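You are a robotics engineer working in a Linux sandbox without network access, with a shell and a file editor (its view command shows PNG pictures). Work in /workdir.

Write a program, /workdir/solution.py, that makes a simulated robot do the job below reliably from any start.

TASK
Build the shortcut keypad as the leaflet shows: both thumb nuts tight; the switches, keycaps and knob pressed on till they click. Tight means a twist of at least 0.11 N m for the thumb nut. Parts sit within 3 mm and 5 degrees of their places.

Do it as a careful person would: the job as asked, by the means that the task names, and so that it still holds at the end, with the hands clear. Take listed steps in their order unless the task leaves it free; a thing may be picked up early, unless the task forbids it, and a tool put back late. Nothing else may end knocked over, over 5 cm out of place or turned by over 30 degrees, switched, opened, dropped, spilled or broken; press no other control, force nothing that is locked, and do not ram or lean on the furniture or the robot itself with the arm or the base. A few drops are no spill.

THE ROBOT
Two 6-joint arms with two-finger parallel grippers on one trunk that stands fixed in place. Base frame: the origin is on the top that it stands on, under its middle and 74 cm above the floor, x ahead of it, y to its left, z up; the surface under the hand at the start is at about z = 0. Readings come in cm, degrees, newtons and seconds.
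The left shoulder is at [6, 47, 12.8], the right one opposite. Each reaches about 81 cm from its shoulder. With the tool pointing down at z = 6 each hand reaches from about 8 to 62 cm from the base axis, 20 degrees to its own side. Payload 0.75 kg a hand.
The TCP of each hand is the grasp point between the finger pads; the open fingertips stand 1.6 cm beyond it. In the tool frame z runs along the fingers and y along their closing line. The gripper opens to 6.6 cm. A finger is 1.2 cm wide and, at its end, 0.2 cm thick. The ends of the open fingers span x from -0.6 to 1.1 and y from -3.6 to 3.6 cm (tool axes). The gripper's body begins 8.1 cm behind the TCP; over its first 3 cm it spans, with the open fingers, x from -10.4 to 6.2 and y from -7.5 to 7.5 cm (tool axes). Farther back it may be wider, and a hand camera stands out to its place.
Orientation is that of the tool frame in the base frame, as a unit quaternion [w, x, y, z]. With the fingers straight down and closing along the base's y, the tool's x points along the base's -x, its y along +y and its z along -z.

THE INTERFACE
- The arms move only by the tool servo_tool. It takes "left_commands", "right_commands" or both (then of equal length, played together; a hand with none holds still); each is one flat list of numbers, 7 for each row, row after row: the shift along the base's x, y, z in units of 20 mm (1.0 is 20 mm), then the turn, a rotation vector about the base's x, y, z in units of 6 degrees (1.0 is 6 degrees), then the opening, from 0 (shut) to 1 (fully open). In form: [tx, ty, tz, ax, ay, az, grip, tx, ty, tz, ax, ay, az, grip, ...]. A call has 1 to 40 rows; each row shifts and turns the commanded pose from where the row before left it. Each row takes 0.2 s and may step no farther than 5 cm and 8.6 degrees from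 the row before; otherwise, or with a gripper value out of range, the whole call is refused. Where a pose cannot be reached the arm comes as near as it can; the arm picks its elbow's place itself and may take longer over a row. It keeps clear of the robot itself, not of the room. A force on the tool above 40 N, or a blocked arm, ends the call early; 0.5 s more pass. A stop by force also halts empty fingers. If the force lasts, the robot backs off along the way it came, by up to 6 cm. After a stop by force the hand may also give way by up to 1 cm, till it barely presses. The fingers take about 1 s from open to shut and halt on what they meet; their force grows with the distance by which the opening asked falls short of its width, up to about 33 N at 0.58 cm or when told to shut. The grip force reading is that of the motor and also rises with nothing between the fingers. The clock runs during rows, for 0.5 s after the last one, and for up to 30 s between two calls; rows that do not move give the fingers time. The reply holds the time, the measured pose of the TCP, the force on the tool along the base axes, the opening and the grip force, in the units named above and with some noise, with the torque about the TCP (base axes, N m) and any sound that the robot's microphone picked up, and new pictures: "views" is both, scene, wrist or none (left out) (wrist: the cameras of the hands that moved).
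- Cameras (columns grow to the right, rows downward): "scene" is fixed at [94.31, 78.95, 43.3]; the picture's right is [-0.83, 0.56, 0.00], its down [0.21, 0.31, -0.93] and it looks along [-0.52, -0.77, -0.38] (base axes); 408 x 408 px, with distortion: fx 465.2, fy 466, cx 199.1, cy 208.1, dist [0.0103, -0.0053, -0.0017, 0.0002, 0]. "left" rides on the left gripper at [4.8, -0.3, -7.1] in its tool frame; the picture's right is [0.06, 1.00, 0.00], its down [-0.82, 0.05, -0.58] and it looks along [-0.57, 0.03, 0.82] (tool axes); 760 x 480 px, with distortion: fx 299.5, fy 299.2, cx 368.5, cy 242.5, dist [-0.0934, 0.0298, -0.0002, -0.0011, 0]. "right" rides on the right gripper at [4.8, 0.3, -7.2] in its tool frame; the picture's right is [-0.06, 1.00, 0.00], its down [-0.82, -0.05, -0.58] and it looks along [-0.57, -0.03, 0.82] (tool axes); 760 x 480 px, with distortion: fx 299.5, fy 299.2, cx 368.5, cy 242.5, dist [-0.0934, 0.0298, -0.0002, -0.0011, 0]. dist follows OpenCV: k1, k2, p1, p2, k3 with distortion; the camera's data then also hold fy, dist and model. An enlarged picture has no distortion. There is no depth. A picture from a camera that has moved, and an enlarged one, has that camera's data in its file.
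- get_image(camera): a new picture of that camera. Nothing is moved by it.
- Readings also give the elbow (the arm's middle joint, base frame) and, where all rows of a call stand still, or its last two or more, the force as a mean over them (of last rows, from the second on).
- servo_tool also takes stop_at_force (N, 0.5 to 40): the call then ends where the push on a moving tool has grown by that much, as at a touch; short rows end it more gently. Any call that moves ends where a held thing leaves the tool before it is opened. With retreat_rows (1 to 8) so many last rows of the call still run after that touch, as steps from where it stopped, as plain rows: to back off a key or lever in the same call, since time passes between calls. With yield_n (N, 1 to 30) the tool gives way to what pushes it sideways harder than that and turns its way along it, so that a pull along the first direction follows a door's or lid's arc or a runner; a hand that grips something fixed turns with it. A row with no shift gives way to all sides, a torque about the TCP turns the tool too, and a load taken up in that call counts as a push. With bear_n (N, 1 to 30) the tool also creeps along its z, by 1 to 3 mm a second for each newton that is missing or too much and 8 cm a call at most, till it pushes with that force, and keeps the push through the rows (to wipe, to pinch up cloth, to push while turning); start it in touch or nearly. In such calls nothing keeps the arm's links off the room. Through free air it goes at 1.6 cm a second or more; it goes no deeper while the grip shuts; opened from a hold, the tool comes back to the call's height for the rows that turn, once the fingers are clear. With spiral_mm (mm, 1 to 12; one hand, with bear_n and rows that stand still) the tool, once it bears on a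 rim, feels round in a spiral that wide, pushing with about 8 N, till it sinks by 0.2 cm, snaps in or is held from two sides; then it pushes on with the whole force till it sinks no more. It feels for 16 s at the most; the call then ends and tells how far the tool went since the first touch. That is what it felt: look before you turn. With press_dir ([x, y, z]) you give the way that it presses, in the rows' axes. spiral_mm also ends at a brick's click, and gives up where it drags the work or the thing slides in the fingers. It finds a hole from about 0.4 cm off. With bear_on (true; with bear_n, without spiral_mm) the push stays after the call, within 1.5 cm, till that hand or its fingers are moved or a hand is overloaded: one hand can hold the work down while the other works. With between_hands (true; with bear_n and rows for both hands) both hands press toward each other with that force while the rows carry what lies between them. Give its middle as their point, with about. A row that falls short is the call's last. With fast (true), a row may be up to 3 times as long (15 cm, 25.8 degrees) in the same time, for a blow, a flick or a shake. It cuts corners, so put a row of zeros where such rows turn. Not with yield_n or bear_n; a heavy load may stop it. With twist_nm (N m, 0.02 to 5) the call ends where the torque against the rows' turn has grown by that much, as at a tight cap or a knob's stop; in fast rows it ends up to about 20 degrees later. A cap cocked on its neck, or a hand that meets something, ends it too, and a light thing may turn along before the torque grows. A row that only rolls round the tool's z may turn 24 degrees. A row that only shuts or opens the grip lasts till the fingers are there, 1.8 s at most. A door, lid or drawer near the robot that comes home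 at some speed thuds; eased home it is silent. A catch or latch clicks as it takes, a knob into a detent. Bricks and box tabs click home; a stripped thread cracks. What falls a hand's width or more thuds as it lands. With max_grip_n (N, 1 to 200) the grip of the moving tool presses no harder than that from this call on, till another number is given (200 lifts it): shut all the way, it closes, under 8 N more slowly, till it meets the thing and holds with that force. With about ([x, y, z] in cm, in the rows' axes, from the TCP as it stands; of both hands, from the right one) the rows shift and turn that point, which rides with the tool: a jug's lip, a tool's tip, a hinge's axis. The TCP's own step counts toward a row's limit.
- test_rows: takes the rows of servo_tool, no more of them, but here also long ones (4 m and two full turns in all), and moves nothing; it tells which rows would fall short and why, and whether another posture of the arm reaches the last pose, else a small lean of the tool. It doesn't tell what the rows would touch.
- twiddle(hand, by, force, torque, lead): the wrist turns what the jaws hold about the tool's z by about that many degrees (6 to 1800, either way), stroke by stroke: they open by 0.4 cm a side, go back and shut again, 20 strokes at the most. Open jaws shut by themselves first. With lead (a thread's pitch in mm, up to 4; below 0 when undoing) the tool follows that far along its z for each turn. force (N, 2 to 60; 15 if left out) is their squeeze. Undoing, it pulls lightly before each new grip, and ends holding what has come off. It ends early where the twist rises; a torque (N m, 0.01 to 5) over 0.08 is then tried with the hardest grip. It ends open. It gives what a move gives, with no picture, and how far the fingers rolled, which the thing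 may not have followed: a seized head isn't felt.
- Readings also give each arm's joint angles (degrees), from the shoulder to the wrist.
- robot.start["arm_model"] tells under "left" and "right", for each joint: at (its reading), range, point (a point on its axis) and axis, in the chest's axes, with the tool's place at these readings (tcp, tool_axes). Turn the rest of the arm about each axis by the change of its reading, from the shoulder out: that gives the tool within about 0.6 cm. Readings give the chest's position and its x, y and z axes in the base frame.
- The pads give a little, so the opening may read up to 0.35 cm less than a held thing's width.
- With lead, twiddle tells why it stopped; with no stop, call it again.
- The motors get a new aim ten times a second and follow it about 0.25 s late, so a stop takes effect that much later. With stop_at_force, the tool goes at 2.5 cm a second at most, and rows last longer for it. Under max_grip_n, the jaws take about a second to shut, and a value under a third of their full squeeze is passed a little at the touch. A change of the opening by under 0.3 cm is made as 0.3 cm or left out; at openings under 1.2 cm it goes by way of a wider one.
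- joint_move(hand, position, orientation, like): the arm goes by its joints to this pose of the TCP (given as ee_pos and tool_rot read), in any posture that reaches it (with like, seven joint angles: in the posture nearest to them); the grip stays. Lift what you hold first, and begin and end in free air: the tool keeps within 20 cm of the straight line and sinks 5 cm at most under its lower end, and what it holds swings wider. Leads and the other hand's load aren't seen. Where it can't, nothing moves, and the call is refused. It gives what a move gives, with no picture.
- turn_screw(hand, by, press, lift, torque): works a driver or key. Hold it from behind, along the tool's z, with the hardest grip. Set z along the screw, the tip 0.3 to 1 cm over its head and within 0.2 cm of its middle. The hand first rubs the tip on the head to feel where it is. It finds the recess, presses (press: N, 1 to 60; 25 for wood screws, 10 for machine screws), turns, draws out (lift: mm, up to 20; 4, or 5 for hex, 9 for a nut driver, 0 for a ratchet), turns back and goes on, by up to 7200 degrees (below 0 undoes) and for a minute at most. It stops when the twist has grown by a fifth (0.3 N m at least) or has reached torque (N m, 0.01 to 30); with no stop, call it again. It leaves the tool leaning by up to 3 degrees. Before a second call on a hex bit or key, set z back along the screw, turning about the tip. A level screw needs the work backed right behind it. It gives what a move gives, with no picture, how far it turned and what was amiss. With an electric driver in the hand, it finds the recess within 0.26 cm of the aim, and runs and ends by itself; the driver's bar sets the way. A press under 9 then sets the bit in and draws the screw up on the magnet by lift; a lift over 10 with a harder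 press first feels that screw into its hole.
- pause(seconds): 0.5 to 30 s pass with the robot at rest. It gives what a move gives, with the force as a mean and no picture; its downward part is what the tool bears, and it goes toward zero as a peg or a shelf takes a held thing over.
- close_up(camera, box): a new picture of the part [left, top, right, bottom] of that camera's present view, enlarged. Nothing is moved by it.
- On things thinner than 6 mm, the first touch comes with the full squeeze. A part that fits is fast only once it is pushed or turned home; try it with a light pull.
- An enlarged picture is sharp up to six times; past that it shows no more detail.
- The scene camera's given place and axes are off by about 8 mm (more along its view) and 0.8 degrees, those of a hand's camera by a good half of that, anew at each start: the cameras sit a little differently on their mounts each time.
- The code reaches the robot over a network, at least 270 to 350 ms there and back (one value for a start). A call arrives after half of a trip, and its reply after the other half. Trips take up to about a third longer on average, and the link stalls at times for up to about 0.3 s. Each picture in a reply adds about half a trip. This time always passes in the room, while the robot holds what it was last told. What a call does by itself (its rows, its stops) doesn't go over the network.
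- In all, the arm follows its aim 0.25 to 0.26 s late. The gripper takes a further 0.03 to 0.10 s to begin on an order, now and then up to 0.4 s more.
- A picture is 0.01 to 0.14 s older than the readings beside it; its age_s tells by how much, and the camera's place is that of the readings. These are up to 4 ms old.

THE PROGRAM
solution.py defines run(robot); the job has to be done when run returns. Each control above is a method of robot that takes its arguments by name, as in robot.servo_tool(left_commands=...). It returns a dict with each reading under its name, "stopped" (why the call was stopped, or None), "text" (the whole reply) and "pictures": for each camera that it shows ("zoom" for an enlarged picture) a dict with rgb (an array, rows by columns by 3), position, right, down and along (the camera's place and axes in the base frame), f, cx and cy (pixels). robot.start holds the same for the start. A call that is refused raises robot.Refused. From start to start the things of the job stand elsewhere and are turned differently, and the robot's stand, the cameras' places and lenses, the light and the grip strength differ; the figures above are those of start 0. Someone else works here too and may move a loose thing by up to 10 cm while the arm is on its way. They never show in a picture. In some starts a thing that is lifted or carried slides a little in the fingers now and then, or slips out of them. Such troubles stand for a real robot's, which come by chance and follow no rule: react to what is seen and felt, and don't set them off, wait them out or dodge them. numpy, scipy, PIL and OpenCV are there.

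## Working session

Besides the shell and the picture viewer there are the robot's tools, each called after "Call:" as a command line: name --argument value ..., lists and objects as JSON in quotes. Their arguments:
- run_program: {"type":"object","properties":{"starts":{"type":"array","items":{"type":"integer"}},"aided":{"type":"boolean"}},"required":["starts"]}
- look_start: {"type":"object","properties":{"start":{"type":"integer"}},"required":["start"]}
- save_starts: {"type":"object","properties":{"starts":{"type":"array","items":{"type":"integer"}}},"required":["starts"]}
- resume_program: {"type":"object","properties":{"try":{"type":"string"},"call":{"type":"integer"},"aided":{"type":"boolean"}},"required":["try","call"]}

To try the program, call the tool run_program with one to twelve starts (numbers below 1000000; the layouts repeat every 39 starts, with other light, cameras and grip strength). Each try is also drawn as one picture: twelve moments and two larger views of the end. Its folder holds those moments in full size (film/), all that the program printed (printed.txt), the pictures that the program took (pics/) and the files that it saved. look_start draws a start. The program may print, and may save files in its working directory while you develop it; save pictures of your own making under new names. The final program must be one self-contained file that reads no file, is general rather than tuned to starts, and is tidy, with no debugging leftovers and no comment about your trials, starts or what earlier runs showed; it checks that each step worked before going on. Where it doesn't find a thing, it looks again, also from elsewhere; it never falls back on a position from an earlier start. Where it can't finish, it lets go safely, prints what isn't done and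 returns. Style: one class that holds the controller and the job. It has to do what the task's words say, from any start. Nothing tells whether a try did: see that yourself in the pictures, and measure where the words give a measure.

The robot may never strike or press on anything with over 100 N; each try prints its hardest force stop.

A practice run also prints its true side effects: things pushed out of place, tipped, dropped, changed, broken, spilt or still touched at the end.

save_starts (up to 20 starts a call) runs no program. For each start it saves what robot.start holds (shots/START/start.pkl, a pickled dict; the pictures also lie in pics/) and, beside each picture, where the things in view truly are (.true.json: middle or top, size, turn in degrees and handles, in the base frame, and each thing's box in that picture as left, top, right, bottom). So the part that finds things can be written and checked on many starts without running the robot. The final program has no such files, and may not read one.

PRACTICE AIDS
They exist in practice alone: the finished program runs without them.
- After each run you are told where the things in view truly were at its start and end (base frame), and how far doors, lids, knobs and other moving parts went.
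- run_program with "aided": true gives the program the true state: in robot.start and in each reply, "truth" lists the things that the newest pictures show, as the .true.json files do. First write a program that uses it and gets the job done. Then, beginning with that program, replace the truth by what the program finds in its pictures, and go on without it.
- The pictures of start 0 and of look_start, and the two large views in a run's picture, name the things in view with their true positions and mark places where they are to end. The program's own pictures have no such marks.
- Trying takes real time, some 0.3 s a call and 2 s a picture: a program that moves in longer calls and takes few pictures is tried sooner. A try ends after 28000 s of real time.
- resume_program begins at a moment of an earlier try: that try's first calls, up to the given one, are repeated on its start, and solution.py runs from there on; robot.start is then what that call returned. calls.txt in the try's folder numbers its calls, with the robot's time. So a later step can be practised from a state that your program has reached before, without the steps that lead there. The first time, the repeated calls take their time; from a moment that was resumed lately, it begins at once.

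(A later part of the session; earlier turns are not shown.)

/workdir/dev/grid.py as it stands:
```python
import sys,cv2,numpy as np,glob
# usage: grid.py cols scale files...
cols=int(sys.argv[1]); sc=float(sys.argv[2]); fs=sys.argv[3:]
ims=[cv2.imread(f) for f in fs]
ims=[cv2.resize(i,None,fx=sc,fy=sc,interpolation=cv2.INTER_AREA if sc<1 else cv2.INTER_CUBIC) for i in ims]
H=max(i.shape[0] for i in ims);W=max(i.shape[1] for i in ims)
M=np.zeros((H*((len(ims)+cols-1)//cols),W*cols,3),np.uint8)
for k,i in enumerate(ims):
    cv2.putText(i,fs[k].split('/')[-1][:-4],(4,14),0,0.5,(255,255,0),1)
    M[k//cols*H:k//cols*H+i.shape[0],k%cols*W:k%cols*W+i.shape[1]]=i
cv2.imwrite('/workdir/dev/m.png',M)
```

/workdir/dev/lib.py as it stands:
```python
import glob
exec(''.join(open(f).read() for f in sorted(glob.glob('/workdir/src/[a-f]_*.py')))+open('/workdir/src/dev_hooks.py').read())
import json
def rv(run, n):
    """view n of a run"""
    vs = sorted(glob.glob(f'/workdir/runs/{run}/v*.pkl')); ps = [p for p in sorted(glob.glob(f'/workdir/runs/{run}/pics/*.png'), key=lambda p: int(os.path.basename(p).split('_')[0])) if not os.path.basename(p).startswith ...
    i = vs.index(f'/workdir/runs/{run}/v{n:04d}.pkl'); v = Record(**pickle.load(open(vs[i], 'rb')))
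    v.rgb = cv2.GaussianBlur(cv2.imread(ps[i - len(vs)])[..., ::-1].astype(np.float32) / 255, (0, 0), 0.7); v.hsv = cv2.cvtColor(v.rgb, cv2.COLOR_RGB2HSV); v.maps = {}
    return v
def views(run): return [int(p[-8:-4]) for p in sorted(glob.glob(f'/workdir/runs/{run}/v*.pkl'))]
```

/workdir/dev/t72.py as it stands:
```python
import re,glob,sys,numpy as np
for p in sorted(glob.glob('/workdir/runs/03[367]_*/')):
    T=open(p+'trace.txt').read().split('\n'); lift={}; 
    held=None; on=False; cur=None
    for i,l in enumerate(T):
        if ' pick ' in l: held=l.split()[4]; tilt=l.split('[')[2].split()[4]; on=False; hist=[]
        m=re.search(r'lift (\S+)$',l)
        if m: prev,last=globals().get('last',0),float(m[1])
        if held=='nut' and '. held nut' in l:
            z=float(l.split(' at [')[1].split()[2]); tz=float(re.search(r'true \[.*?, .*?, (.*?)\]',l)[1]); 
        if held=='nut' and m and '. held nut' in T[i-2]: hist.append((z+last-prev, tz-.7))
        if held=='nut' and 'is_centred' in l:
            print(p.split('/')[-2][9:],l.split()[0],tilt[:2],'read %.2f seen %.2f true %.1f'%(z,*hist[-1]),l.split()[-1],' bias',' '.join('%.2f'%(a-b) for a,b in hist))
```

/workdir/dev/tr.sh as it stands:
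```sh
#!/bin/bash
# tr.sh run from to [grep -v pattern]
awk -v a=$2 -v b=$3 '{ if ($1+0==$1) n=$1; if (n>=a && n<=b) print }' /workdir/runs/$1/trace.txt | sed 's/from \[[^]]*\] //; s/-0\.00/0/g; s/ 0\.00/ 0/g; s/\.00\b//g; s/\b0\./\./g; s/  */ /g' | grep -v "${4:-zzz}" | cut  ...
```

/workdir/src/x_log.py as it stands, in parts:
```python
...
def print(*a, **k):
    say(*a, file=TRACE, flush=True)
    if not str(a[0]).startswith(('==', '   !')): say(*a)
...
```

```bash
cd /workdir; sed "s/'nut'/'knob'/g; s/held nut/held knob/g; s/tz-.7/tz-.85/" dev/t72.py > dev/t74.py; python3 dev/t74.py | sort -k7,7n | awk '{print $1,$3,$5,$7,$9,$10}' | tr '\n' ';'; echo; n=$(grep -n "held thing left" runs/037_start59/trace.txt | head -1); echo $n | cut -c1-100; W=210 dev/tr.sh 037_start59 555 612 | grep -v "fit red@\(90\|113\)"
```

```text
23 -0 2.87 2.84 2.9 True;128 12 2.91 2.89 2.9 True;30 -0 2.89 2.89 2.9 True;97 -0 2.95 2.90 2.9 True;33 12 2.95 2.91 2.9 True;86 -0 2.97 2.92 2.9 True;24 -0 2.97 2.93 2.9 True;25 -0 2.97 2.94 2.9 True;34 -0 3.00 2.95 2.9 True;36 -0 3.04 2.97 2.9 True;42 12 3.08 2.97 2.9 True;44 -0 2.99 2.97 2.9 True;32 -0 3.02 2.98 2.9 True;39 -0 3.01 2.99 2.9 True;45 -0 3.02 2.99 2.9 True;99 -0 2.99 2.99 2.9 True;31 -0 3.04 3.00 2.9 True;51 -0 3.05 3.00 3.1 True;82 -0 3.02 3.00 2.9 True;35 -0 3.05 3.01 2.9 True;41 -0 3.05 3.01 2.9 True;66 -0 3.02 3.01 3.0 True;37 12 3.09 3.05 2.9 True;52 12 3.11 3.06 2.9 True;79 -0 3.11 3.06 3.0 True;29 -0 3.09 3.07 3.0 True;46 -0 3.14 3.07 3.0 True;22 -0 3.16 3.11 3.0 True;28 -0 3.12 3.12 3.1 True;30 12 3.20 3.15 2.6 False;95 -0 3.26 3.28 3.2 True;38 -0 3.28 3.30 3.4 True;30 12 3.42 3.43 2.9 False;
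834: ! 565 servo_tool 1115.4 stopped in row 12 (left hand): the held thing left the tool; the comman
 555 1099.1 . fit tray [51.56 18.44 0 -.25 -.37 81.53] share 1 n 54 true [51.5, 18.6, .6] 83.0 0 d [.06 -.16]
 555 1099.1 . level [51.51 18.47 0 0 0 81.53] twist [-1.01 .74 -1.28] lift .18
 555 1099.1 . fit red [45.39 21.78 .56 -.22 .04 81.34] share 1 n 60 true [45.3, 22.0, 1.0] 83.0 0 d [.09 -.22]
 556 1099.1 . fit red [45.37 21.79 .55 -.71 -.04 81.53] share .99 n 316 true [45.3, 22.0, 1.0] 83.0 0 d [.07 -.21]
 557 1102.3 > mv l [45.42 22.12 4.40 0 0 81.53] err [-.04 -.09 .03 .10 -.18 -.19] F [1.8, -.7, -.3] sp 11.3
 558 1102.3 . fit red [45.35 21.79 .58 -.05 -.07 81.17] share 1 n 68 true [45.3, 22.0, 1.0] 83.0 0 d [.05 -.21]
 559 1102.3 . fit red [45.34 21.80 .58 -.40 -.06 81.31] share .96 n 281 true [45.3, 22.0, 1.0] 83.0 0 d [.04 -.20]
 560 1105.5 > mv l [45.39 22.13 2.43 0 0 81.31] err [-.12 .08 .03 .21 .22 .12] F [.8, -.4, 3.6] sp 11.7
 561 1107.5 > st l [45.39 22.13 2.43 0 0 81.31] True (.1 -1.0 .7 .0) F [.8, -1.3, -1.0] sp 11.7
 562 1108.9 clasp red 1.74 F [1.0, -.1, -.4]
 563 1111.3 > mv l [45.39 22.13 6.93 0 0 81.31] err [-.02 -.15 .20 -.08 -.32 .04] F [3.1, -2.0, -.7] sp 10.6 load z 5.20
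 564 1111.3 . held red True share .79 n 225 moved [.03 .01 .03 -.07 .22 -.02] at [45.33 21.74 5.23 -.43 -.50 81.45] true [45.3, 21.9, 5.6] 82.0 1 d [.03 -.16]
 ! 565 servo_tool 1115.4 stopped in row 12 (left hand): the held thing left the tool; the commanded pose is now the measured one {'stopped in row 12 (left hand)': 'the held thing left the tool; the commanded po
Setback with the red keycap: the left hand was stopped (stopped in row 12 (left hand): the held thing left the tool; the commanded pose is now the measured one).
 565 1115.4 recover
 565 1115.4 release left 2
 567 1119.3 > mv l [33.44 22.74 10.13 -.20 -.55 34.37] err [.29 -.40 .98 -1.08 -1.16 .74] F [2.3, -2.2, .9] sp 9.7
 568 1121.3 > mv l [33.73 22.34 11.11 -1.26 -1.72 35.10] err [.07 .10 0 -.04 .11 -.11] F [-2.0, -.1, -.7] sp 9.9
 568 1121.3 bring_case 3
 568 1121.3 press_on red -5.40
 568 1121.3 find_part left red
 569 1125.5 > mv l [33.17 20.41 16.39 -20 0 90] err [.12 .24 .04 -.26 .07 -.41] F [1.2, -.1, 1.0] sp 11.1
 570 1125.5 . fit red [28.82 19.10 .24 -.01 .01 115.78] share 1 n 28 true [29.0, 19.0, .6] 27.0 180 d [-.18 .10]
 570 1125.5 . fit red [28.95 19.07 .21 0 .02 173.59] share .44 n 14 true [29.0, 19.0, .6] 27.0 180 d [-.05 .07]
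 570 1125.5 . fit red@180 [28.93 19.12 .22 .03 .06 116.01] share .94 n 23 true [29.0, 19.0, .6] 27.0 180 d [-.07 .12]
 570 1125.5 spot_part view red [33.17 22.55 .20] 22 -> [28.77 19.10 0 0 0 115.78]
 570 1125.5 choose_grasp left red [28.77 19.10 0 0 0 115.78] () -> ([28.77 19.10 0 0 0 115.78],[-.33 0 1.85 0 0 180])
 571 1133.8 > mv l [28.92 18.80 5.85 0 0 -64.22] err [.02 -.14 -.26 -.08 -.08 .02] F [2.0, -3.5, -.1] sp 1.3
 572 1133.8 . fit tray [51.90 18.12 .13 -.76 -.25 81.50] share .76 n 45 true [51.5, 18.6, .6] 83.0 0 d [.40 -.48]
 572 1133.8 . level [51.88 18.19 0 0 0 81.50] twist [-.73 1.50 -1.27] lift .16
 572 1133.8 . fit red [28.98 18.84 .33 -.11 -.03 115.63] share .97 n 43 true [29.0, 19.0, .6] 27.0 180 d [-.02 -.16]
 572 1133.8 . fit red@180 [28.97 18.89 .10 .02 .02 115.72] share 1 n 40 true [29.0, 19.0, .6] 27.0 180 d [-.03 -.11]
 572 1133.8 spot_part view red [28.77 19.10 0] 2.50 -> [29.03 18.74 0 0 0 115.63]
 573 1133.8 . fit red [28.96 18.92 .60 -.68 -1.38 116.21] share .86 n 208 true [29.0, 19.0, .6] 27.0 180 d [-.04 -.08]
 573 1133.8 . fit red [29.16 18.81 .05 -.04 .44 131.57] share .10 n 36 true [29.0, 19.0, .6] 27.0 180 d [.16 -.19]
 573 1133.8 . fit red@180 [28.99 18.91 .30 -3.35 -3.05 116.38] share .82 n 141 true [29.0, 19.0, .6] 27.0 180 d [-.01 -.09]
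 573 1133.8 study left red [28.77 19.10 0 0 0 115.78] [0 0 0] -> ..
 573 1133.8 tumble left (red,180) [28.96 18.92 .60 0 0 116.21]
 573 1133.8 pick left (red,180) [28.96 18.92 .60 0 0 116.21] [.11 0 1.98 0 18 180]
 574 1140.3 > mv l [28.92 19.02 7.57 -16.15 -7.95 -63.79] err [.09 -.02 .10 -.02 -.17 -.31] F [1.9, -2.9, 1.4] sp 4.7
 575 1140.3 . fit tray [51.35 18.06 .02 .31 .03 80.03] share .41 n 15 true [51.5, 18.6, .6] 83.0 0 d [-.15 -.54]
 575 1140.3 . fit case+plate+jaws [28.87 23.09 .16 .41 .22 -2.58] share .96 n 102 true [28.9, 23.2, 1.6] -1.0 0 d [-.03 -.11]
 575 1140.3 . level [28.90 23.03 0 0 0 -2.58] twist [-.82 1.04 -1.27] lift .03
 575 1140.3 . fit red@180 [28.82 18.94 .20 .06 .01 116.47] share .80 n 38 true [29.0, 19.0, .6] 27.0 180 d [-.18 -.06]
 577 1144.3 > mv l [28.78 19.06 4.21 -16.09 -8.08 -63.34] err [-.09 .12 -.06 .10 .18 -.02] F [-1.6, 2.6, -1.3] sp 3.7
 580 1147.6 > mv l [28.70 19.05 2.17 -16.15 -7.94 -63.82] err [.19 -.55 .91 -1.42 -1.14 -.46] F [.6, -3.6, 17.2] sp 2.3
Setback with the red keycap: the fingers do not get down beside the red keycap.
 580 1147.6 recover
 581 1150.2 > mv l [28.89 18.50 10 -17.65 -8.94 -64.34] err [-.07 .01 .11 -.09 .03 -.17] F [1.2, -.7, -1.5] sp 4.1
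 581 1150.2 bring_case 3
 581 1150.2 press_on red -5.40
 581 1150.2 find_part left red
 582 1157.4 > mv l [28.96 16.78 16.39 -20 0 90] err [.01 -.04 -.04 -.11 .25 -.10] F [1.3, -1.6, -.7] sp 4.0
 583 1157.4 . fit red [28.95 19.13 .20 0 -.03 116.04] share 1 n 27 true [29.0, 19.0, .6] 27.0 180 d [-.05 .13]
 583 1157.4 . fit red [29.08 19.38 .22 -.01 .01 172.79] share .24 n 8 true [29.0, 19.0, .6] 27.0 180 d [.08 .38]
 583 1157.4 . fit red@180 [28.96 19.07 .14 .08 -.03 116.05] share 1 n 26 true [29.0, 19.0, .6] 27.0 180 d [-.04 .07]
 583 1157.4 . fit red [17.82 5.83 .19 0 -.02 104.33] share .57 n 20 true [29.0, 19.0, .6] 27.0 180 d [-11.18 -13.17]
 583 1157.4 spot_part view red [28.96 18.92 .20] 22 -> [28.95 19.17 0 0 0 116.04]
 583 1157.4 choose_grasp left red [28.95 19.17 0 0 0 116.04] () -> ([28.95 19.17 0 0 0 26.04],[.66 0 1.83 0 12 0])
 584 1163.7 > mv l [29.54 19.45 5.83 -5.27 10.78 26.04] err [-.11 .05 -.05 .07 -.12 -.05] F [-4.7, 3.8, -2.7] sp 4.0
 585 1163.7 . fit tray [51.48 18.21 -.07 .23 -.31 80.50] share .39 n 24 true [51.5, 18.6, .6] 83.0 0 d [-.02 -.39]
 585 1163.7 . fit case+plate+jaws [29.02 23.32 -.15 2.55 -.18 -2.58] share .90 n 277 true [28.8, 23.2, 1.6] -2.0 0 d [.22 .12]
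 585 1163.7 . level [29 23.05 0 0 0 -2.58] twist [-2.59 -.81 -1.30] lift .35
 585 1163.7 . fit red [29.02 18.82 .33 -.02 .05 117.20] share .82 n 34 true [29.0, 19.0, .6] 27.0 180 d [.02 -.18]
 585 1163.7 . fit red@180 [28.97 18.83 .18 -.01 -.07 116.47] share .97 n 41 true [29.0, 19.0, .6] 27.0 180 d [-.03 -.17]
 585 1163.7 spot_part view red [28.95 19.17 0] 2.50 -> [28.99 18.83 0 0 0 116.47]
 586 1163.7 . fit red [28.89 18.86 .76 -1.26 -1.19 116.21] share .91 n 186 true [29.0, 19.0, .6] 27.0 180 d [-.11 -.14]
 586 1163.7 . fit red [28.88 18.91 .60 .97 2.66 117.53] share .65 n 169 true [29.0, 19.0, .6] 27.0 180 d [-.12 -.09]
 586 1163.7 . fit red [28.89 18.86 .76 -1.33 -1.23 -153.80] share .90 n 186 true [29.0, 19.0, .6] 27.0 180 d [-.11 -.14]
 586 1163.7 . fit red@180 [28.89 18.86 .37 -1.22 -1.18 116.21] share .91 n 170 true [29.0, 19.0, .6] 27.0 180 d [-.11 -.14]
 586 1163.7 . fit red@180 [28.86 18.93 .35 2.83 .85 116.50] share .88 n 197 true [29.0, 19.0, .6] 27.0 180 d [-.14 -.07]
 586 1163.7 . fit red@180 [28.89 18.86 .37 -1.25 -1.19 -153.80] share .90 n 169 true [29.0, 19.0, .6] 27.0 180 d [-.11 -.14]
 586 1163.7 study left red [28.95 19.17 0 0 0 116.04] [0 0 0] -> ..
 586 1163.7 tumble left (red,180) [28.89 18.86 .76 0 0 116.21]
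 586 1163.7 pick left (red,180) [28.89 18.86 .76 0 0 26.21] [.37 0 1.80 0 2 0]
 587 1171.7 > mv l [29.22 19.03 7.56 -.88 1.79 26.21] err [.08 .01 -.29 .16 .16 -.11] F [.9, -.1, -2.9] sp 2.3
 588 1171.7 . fit tray [52.63 17.46 .02 -.80 1.66 82.60] share .65 n 42 true [51.5, 18.6, .6] 83.0 0 d [1.13 -1.14]
 588 1171.7 . level [52.83 17.56 0 0 0 82.60] twist [-.79 -1.24 -1.32] lift -.33
 589 1171.7 . fit red@180 [29.13 18.74 -.12 .48 -1.26 26.39] share .73 n 137 true [29.0, 19.0, .6] 27.0 180 d [.13 -.26]
 590 1175.2 > mv l [29.47 18.90 3.68 -.89 1.79 26.39] err [-.08 -.15 .05 .07 -.04 .28] F [-.7, 1.9, -2.7] sp 1.7
 591 1175.2 . fit red@180 [29.05 18.79 -.26 -.12 .19 26.18] share .95 n 46 true [29.0, 19.0, .6] 27.0 180 d [.05 -.21]
 592 1175.2 . fit red@180 [29.03 18.79 -.21 -.47 .38 26.36] share .74 n 154 true [29.0, 19.0, .6] 27.0 180 d [.03 -.21]
 593 1178.4 > mv l [29.37 18.96 1.59 -.89 1.79 26.36] err [.07 -.45 .80 -.92 -.37 .33] F [.8, -3.3, 18.3] sp 1.3
Setback with the red keycap: the fingers do not get down beside the red keycap.
 593 1178.4 recover
 594 1181.2 > mv l [29.44 18.51 10 -1.81 1.41 26.67] err [.14 -.04 -.18 0 -.01 -.11] F [5.1, -3.8, -.2] sp 2.4
 594 1181.2 bring_case 3
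 594 1181.2 press_on red -5.40
 594 1181.2 find_part left red
 595 1185.8 > mv l [28.89 16.72 16.39 -20 0 90] err [-.19 .16 .05 .06 .03 -.03] F [.6, .1, -.4] sp 3.9
 596 1185.8 . fit red [29.34 18.53 .18 .06 -.04 115.69] share .94 n 28 true [29.0, 19.0, .6] 27.0 180 d [.34 -.47]
 596 1185.8 . fit red [29.45 18.80 .21 -.01 0 173.36] share .28 n 10 true [29.0, 19.0, .6] 27.0 180 d [.45 -.20]
 596 1185.8 . fit red@180 [29.34 18.48 .15 .10 -.04 115.87] share .94 n 25 true [29.0, 19.0, .6] 27.0 180 d [.34 -.52]
 596 1185.8 . fit red [18.74 5.86 .21 -.02 -.02 111.04] share .38 n 18 true [29.0, 19.0, .6] 27.0 180 d [-10.26 -13.14]
 596 1185.8 . fit red [18.79 5.65 .21 -.01 .01 175.50] share .40 n 16 true [29.0, 19.0, .6] 27.0 180 d [-10.21 -13.35]
 596 1185.8 spot_part view red [28.89 18.86 .20] 22 -> [29.35 18.56 0 0 0 115.69]
 596 1185.8 choose_grasp left red [29.35 18.56 0 0 0 115.69] () -> ([29.35 18.56 0 0 0 115.69],[.98 0 1.73 0 25 0])
 597 1191.1 > mv l [28.92 19.44 5.73 -22.53 -10.84 115.69] err [-.10 -.14 .13 -.18 .03 -.18] F [-.7, .8, -2.3] sp 1.4
 598 1191.1 . fit tray [51.42 18.49 -.02 -.13 -.04 82.10] share .79 n 22 true [51.5, 18.6, .6] 83.0 0 d [-.08 -.11]
 598 1191.1 . fit case+plate+jaws [28.99 22.94 -.50 -.25 -1.44 -2.90] share .95 n 263 true [28.8, 23.2, 1.6] -2.0 0 d [.19 -.26]
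 598 1191.1 . level [28.83 22.97 0 0 0 -2.90] twist [-1.75 -.14 -1.31] lift .16
 598 1191.1 . fit red [28.78 18.69 .08 .01 0 115.84] share .57 n 17 true [29.0, 19.0, .6] 27.0 180 d [-.22 -.31]
 598 1191.1 . fit red@180 [28.82 18.73 .21 .02 0 116.01] share 1 n 32 true [29.0, 19.0, .6] 27.0 180 d [-.18 -.27]
 598 1191.1 spot_part view red [29.35 18.56 0] 2.50 -> [28.81 18.73 0 0 0 116.01]
 599 1191.1 . fit red [28.79 18.73 .80 -.49 .52 115.94] share .87 n 142 true [29.0, 19.0, .6] 27.0 180 d [-.21 -.27]
 599 1191.1 . fit red [28.79 18.85 .07 .03 .64 131.03] share .09 n 33 true [29.0, 19.0, .6] 27.0 180 d [-.21 -.15]
 599 1191.1 . fit red [28.79 18.73 .80 -.58 .75 -154.07] share .87 n 142 true [29.0, 19.0, .6] 27.0 180 d [-.21 -.27]
 599 1191.1 . fit red@180 [28.79 18.73 .42 -.39 .49 115.96] share .87 n 130 true [29.0, 19.0, .6] 27.0 180 d [-.21 -.27]
 599 1191.1 . fit red@180 [28.80 18.71 .43 -1.41 -.27 115.98] share .87 n 167 true [29.0, 19.0, .6] 27.0 180 d [-.20 -.29]
 599 1191.1 . fit red@180 [28.79 18.73 .42 -.41 .54 -154.05] share .86 n 129 true [29.0, 19.0, .6] 27.0 180 d [-.21 -.27]
 599 1191.1 study left red [29.35 18.56 0 0 0 115.69] [0 0 0] -> ..
 599 1191.1 tumble left (red,180) [28.79 18.73 .80 0 0 -154.07]
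 599 1191.1 pick left (red,180) [28.79 18.73 .80 0 0 115.93] [-.15 0 1.90 0 8 180]
 600 1201.8 > mv l [28.85 18.60 7.70 -7.19 -3.50 -64.07] err [.12 -.15 .04 -.15 -.12 .04] F [.8, -.5, -1.5] sp 2.8
 601 1201.8 . fit tray [51.62 18.46 .03 0 .10 81.58] share .41 n 11 true [51.5, 18.6, .6] 83.0 0 d [.12 -.14]
 601 1201.8 . fit case+plate+jaws [29.01 22.89 -.01 -.92 -.06 -2.59] share .96 n 101 true [28.8, 23.2, 1.6] -2.0 0 d [.21 -.31]
 601 1201.8 . level [29.01 23.02 0 0 0 -2.59] twist [-1.24 .63 -1.29] lift .09
 601 1201.8 . fit red@180 [28.94 18.87 .38 -.02 .01 115.84] share .94 n 40 true [29.0, 19.0, .6] 27.0 180 d [-.06 -.13]
 603 1205.6 > mv l [29.05 18.68 4.08 -7.18 -3.54 -63.78] err [.06 -.13 0 -.03 -.20 .15] F [4.2, -5.0, 1.1] sp 2.9
 604 1205.6 . fit red@180 [28.89 18.81 .13 -.23 -.01 116.17] share .83 n 46 true [29.0, 19.0, .6] 27.0 180 d [-.11 -.19]
 605 1205.6 . fit red@180 [28.91 18.77 .11 -.29 -.02 116.11] share .70 n 145 true [29.0, 19.0, .6] 27.0 180 d [-.09 -.23]
 606 1208.8 > mv l [28.97 18.64 2.01 -7.18 -3.52 -63.89] err [.20 -.28 .55 -.75 -.70 .22] F [1.0, -3.5, 10.6] sp 2.3
 611 1218.8 > st l [28.97 18.64 2.01 -7.18 -3.52 -63.89] False (1.9 -3.3 4.2 -.3) (1.7 -2.8 4.1 -.4) (1.6 -2.3 4.1 -.1) (1.4 -1.9 4.0 -.2) (1.4 -1.8 4.0 .1) F [-2.0, 1.7, .9] sp 2.3
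 612 1220.2 clasp ('red', 180) 1.72 F [1.9, -.1, 4.9]
```

```bash
cd /workdir; W=200 dev/tr.sh 037_start55 9 30 | grep -i "leaflet\|mv"; cd dev; ls ../runs/037_start55/v*.jpg | tail -3 | xargs python3 grid.py 2 0.8; python3 - <<'EOF'
import glob,json,numpy as np,pickle
seen={}
for p in sorted(glob.glob('/workdir/shots/*/pics/*scene*.true.json')):
    s=int(p.split('/')[3]); t=json.load(open(p)); t=t['things'] if isinstance(t,dict) else t
    for x in t:
        if x['name']=='leaflet':
            y=np.radians(x['yaw']); c=np.array(x['centre'][:2]); 
            if x['yaw']<0: y+=np.pi
            seen[s%39]=(c+21*np.array([np.cos(y),np.sin(y)])-9.65*np.array([-np.sin(y),np.cos(y)])).round(1).tolist()+[x['yaw']]
print(sorted(seen.items(),key=lambda kv:kv[1][1]))
EOF
```

```text
 9 34.8 > mv l [37.92 27.27 15.50 -13.57 1.03 89.94] err [.19 -.13 -.51 .65 .97 0] F [7.5, -3.2, .8] sp 12.7
 11 41.0 > mv l [37.04 17 18.26 0 28 0] err [-.05 -.07 0 -.26 .17 .10] F [-4.4, 2.7, -2.5] sp 3.9
 12 41.0 . fit leaflet [34.41 8.75 0 0 .02 76.63] share .69 n 52 true [23.5, -9.7, 13.3] 77.0 0 d [-3.33 .25]
 12 41.0 . fit leaflet [40.77 7.24 0 -.01 -.05 76.69] share .57 n 36 true [23.5, -9.7, 13.3] 77.0 0 d [3.04 -1.27]
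 13 45.3 > mv l [37.04 27 18.26 0 28 0] err [.18 .01 -.21 -.17 .42 -.16] F [7.7, -2.0, 1.7] sp 8.6
 14 45.3 . fit leaflet [43.94 30.02 0 .02 -.01 89.56] share .15 n 14 true [23.5, -9.7, 13.3] 77.0 0 d [10.62 18.79]
 15 49.2 > mv l [34.04 20 18.26 0 28 0] err [.02 -.05 .08 -.04 .02 -.05] F [-2.9, 2.3, -2.8] sp 7.7
 16 49.2 . fit leaflet [31.01 9.29 0 -.02 -.07 76.91] share .46 n 32 true [23.5, -9.7, 13.3] 77.0 0 d [-6.64 .72]
 16 49.2 . fit leaflet [37.17 7.86 0 -.02 -.10 76.95] share .82 n 32 true [23.5, -9.7, 13.3] 77.0 0 d [-.47 -.72]
 16 49.2 . fit leaflet [25.17 10.67 0 -.01 -.08 77.15] share .30 n 19 true [23.5, -9.7, 13.3] 77.0 0 d [-12.41 2.04]
 17 52.8 > mv l [34.06 19.95 18.39 -.16 28.26 -.11] err [.01 -.01 .05 .03 0 .11] F [-4.3, 2.9, -2.3] sp 7.6
Stopped, as the leaflet is nowhere to be seen. Not mounted: brass weight, board, switch plate, thumb nut, thumb nut, key switch, key switch, key switch, key switch, red keycap, yellow keycap, green ke
 18 56.2 > mv l [42.33 36 16.60 0 0 0] err [-.14 .07 .19 -.19 -.24 -.19] F [.3, -.9, -.4] sp 14.5
[(16, [37.6, 8.6, 77.0]), (6, [32.0, 11.5, 87.0]), (19, [32.5, 11.6, 86.0]), (21, [27.0, 11.7, 88.0]), (2, [28.0, 12.2, 95.0]), (31, [28.0, 12.2, 99.0]), (7, [27.3, 12.6, 91.0]), (13, [36.2, 12.7, 75.0]), (20, [33.2, 12.7, 87.0]), (9, [26.0, 12.8, 97.0]), (26, [28.5, 13.2, 97.0]), (30, [27.0, 13.2, 91.0]), (22, [25.1, 13.6, 96.0]), (3, [33.5, 13.8, 79.0]), (4, [34.5, 14.0, 82.0]), (8, [27.0, 14.0, 90.0]), (23, [26.4, 14.7, 95.0]), (36, [25.4, 15.1, 96.0]), (11, [29.3, 16.5, 97.0]), (37, [28.7, 16.8, 93.0]), (24, [27.3, 16.9, 95.0]), (33, [29.3, 17.1, 92.0]), (35, [25.6, 17.1, 106.0]), (38, [28.3, 17.7, 97.0]), (14, [34.4, 19.3, 80.0]), (1, [25.6, 21.8, 90.0]), (34, [25.0, 22.4, 100.0]), (5, [31.3, 22.5, 87.0]), (18, [26.1, 22.7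, 95.0]), (29, [32.1, 22.8, 84.0]), (12, [25.5, 23.1, 104.0]), (27, [25.2, 23.2, 99.0]), (15, [29.1, 25.8, 94.0]), (17, [31.5, 26.0, 89.0]), (10, [32.8, 27.0, 85.0]), (32, [27.8, 27.4, 96.0]), (28, [32.1, 27.9, 92.0]), (25, [28.4, 30.3, 96.0]), (0, [30.9, 30.9, 92.0])]
```

View /workdir/dev/m.png

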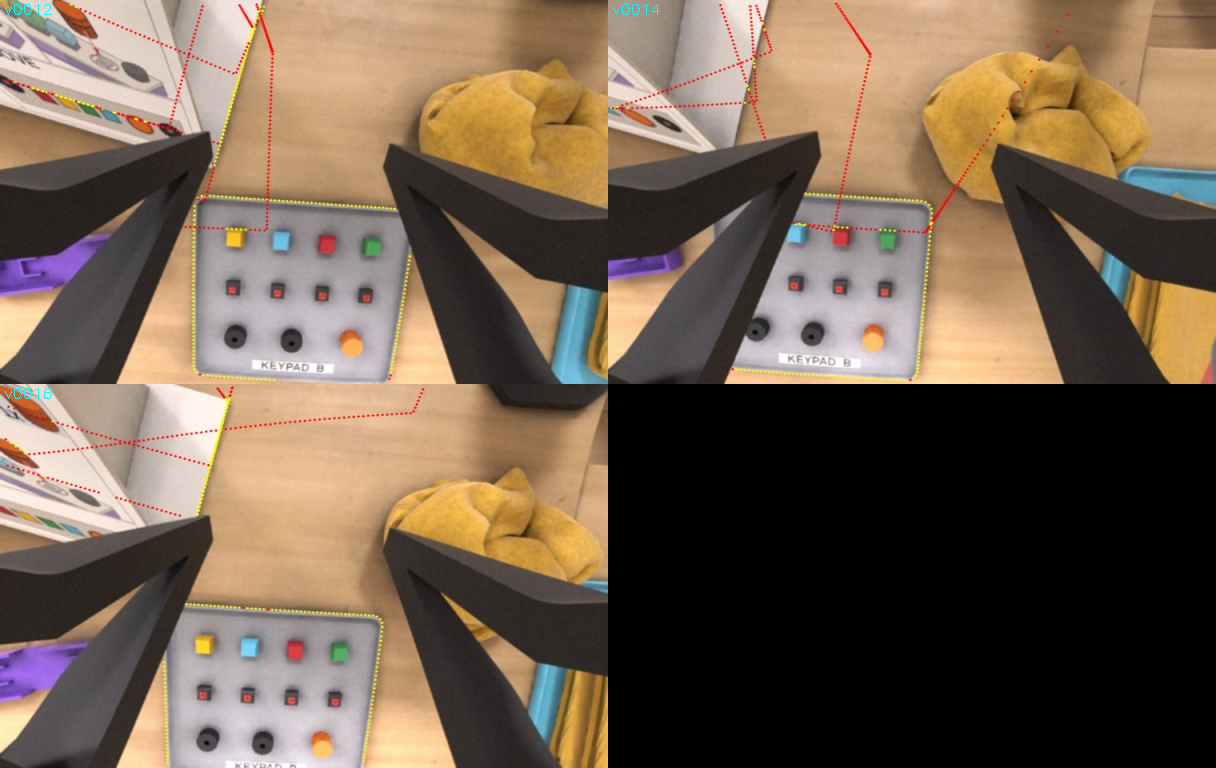

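```bash
cd /workdir; cp -r src src_037 2>/dev/null; mv src_037 dev/; cat dev/ed.py; cat dev/plan6.py
```

```text
class Ed:
    def __init__(s, name): s.p = '/workdir/src/' + name; s.s = open(s.p).read()
    def rep(s, a, b, n=1):
        assert s.s.count(a) >= 1 and (n == 0 or s.s.count(a) == n), (s.s.count(a), a); s.s = s.s.replace(a, b); return s
    def span(s, a, b, new):
        i = s.s.index(a); j = s.s.index(b, i + 1); s.s = s.s[:i] + new + s.s[j:]; return s
    def save(s): open(s.p, 'w').write(s.s)
from lib import *
from lay2 import layout,R2,drawlay,px,box
import sys
src=open('plan5.py').read(); exec(src[src.index('def mk'):src.index('ims=[]')])
L=layout(16); p=mk(L); p.case=p.route(0)[0][-1]
way,al=p.route(3)
for w,a in list(zip(way,al))[:25]: print(xyzt(w)[[0,1,5]],a,np.array(p.gaps(w)),np.array([p.spare(arm,w@g) for arm,x,g in p.case_grips(3)]))
```

```bash
cd /workdir/dev; cat plan5.py; grep -l "route(" *.py; ls -t *.py | head -40 | tr '\n' ' '
```

```text
from lib import *
from lay2 import layout,R2,drawlay,px,box
import sys
def mk(L):
    s=KeypadBuilder.__new__(KeypadBuilder)
    s.left=Record(name='left',side=1,shoulder=np.array([6,47,12.8]),tray=flat(*L['B'][:2],0,L['B'][2]))
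    s.right=Record(name='right',side=-1,shoulder=np.array([6,-47,12.8]),tray=flat(*L['A'][:2],0,L['A'][2]))
    s.arms=dict(left=s.left,right=s.right); s.mounted=[]; s.stage=None
    lf=L['leaf']; s.leaflet=flat(*(lf[:2]+R2(lf[2])@[21,-9.65]),0,lf[2]); s.case=flat(*L['case'][:2],0,L['case'][2])
    return s
ims=[]
for n in map(int,sys.argv[2:]):
    L=layout(n); p=mk(L); im=drawlay(L,n); out=f'{n:2d}'; t0=time.time()
    def shift(arm,g,way,h):
        global out
        b,t=p.gaps(way); sp=p.spare(arm,way@g)
        out+=f' {arm.name[0]}{abs(carry(g,UP*1.6)[0]):.0f}{"^"*(h>1)}:{len(way)} sp{sp[0]:.1f},{sp.min():.1f} g{min(b.min(),t[1:].min()):.1f}'; p.case=way[-1]
        cv2.polylines(im,[px(way[:,:2,3])],False,(0,120,255))
    p.shift_case=shift
    for stage,col in enumerate(((255,0,0),(0,200,0),(0,100,100),(0,0,255))):
        out+=' |'
        try: p.bring_case(stage)
        except RuntimeError as e: out+=str(e)
        out+=f' c{p.comfort(p.case,stage):.1f}'
        if stage in (1,2):
            for st in STUDS[stage-1:stage]:
                _,a,x=max(p.nut_options(p.case,st),key=lambda o:o[0]); out+=f' {a.name[0]}{p.stroke_for(a,st)[1]:.0f}'+('' if x is None else f'@{x}')
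        cv2.polylines(im,[px(box(np.r_[p.case[:2,3],yaw_of(p.case)],20.4,5.4))],True,col)
    print(out,'%.0fs'%(time.time()-t0),flush=True); cv2.imwrite(f'/tmp/lay{n:02d}.png',im)
plan3.py
plan4.py
plan6.py
t43.py
t74.py t73.py t72.py t71.py t70.py t64.py t63.py t62.py t58b.py t61.py t60.py t59.py t58.py t57.py t56.py e90.py t55.py t54.py t53.py t52.py t51.py t50.py t49.py t48.py t47.py t46.py t45.py t44.py plan5.py t43.py t40.py t42.py t41.py t39.py t38.py t37.py t36.py t35.py e32.py t34.py 
```

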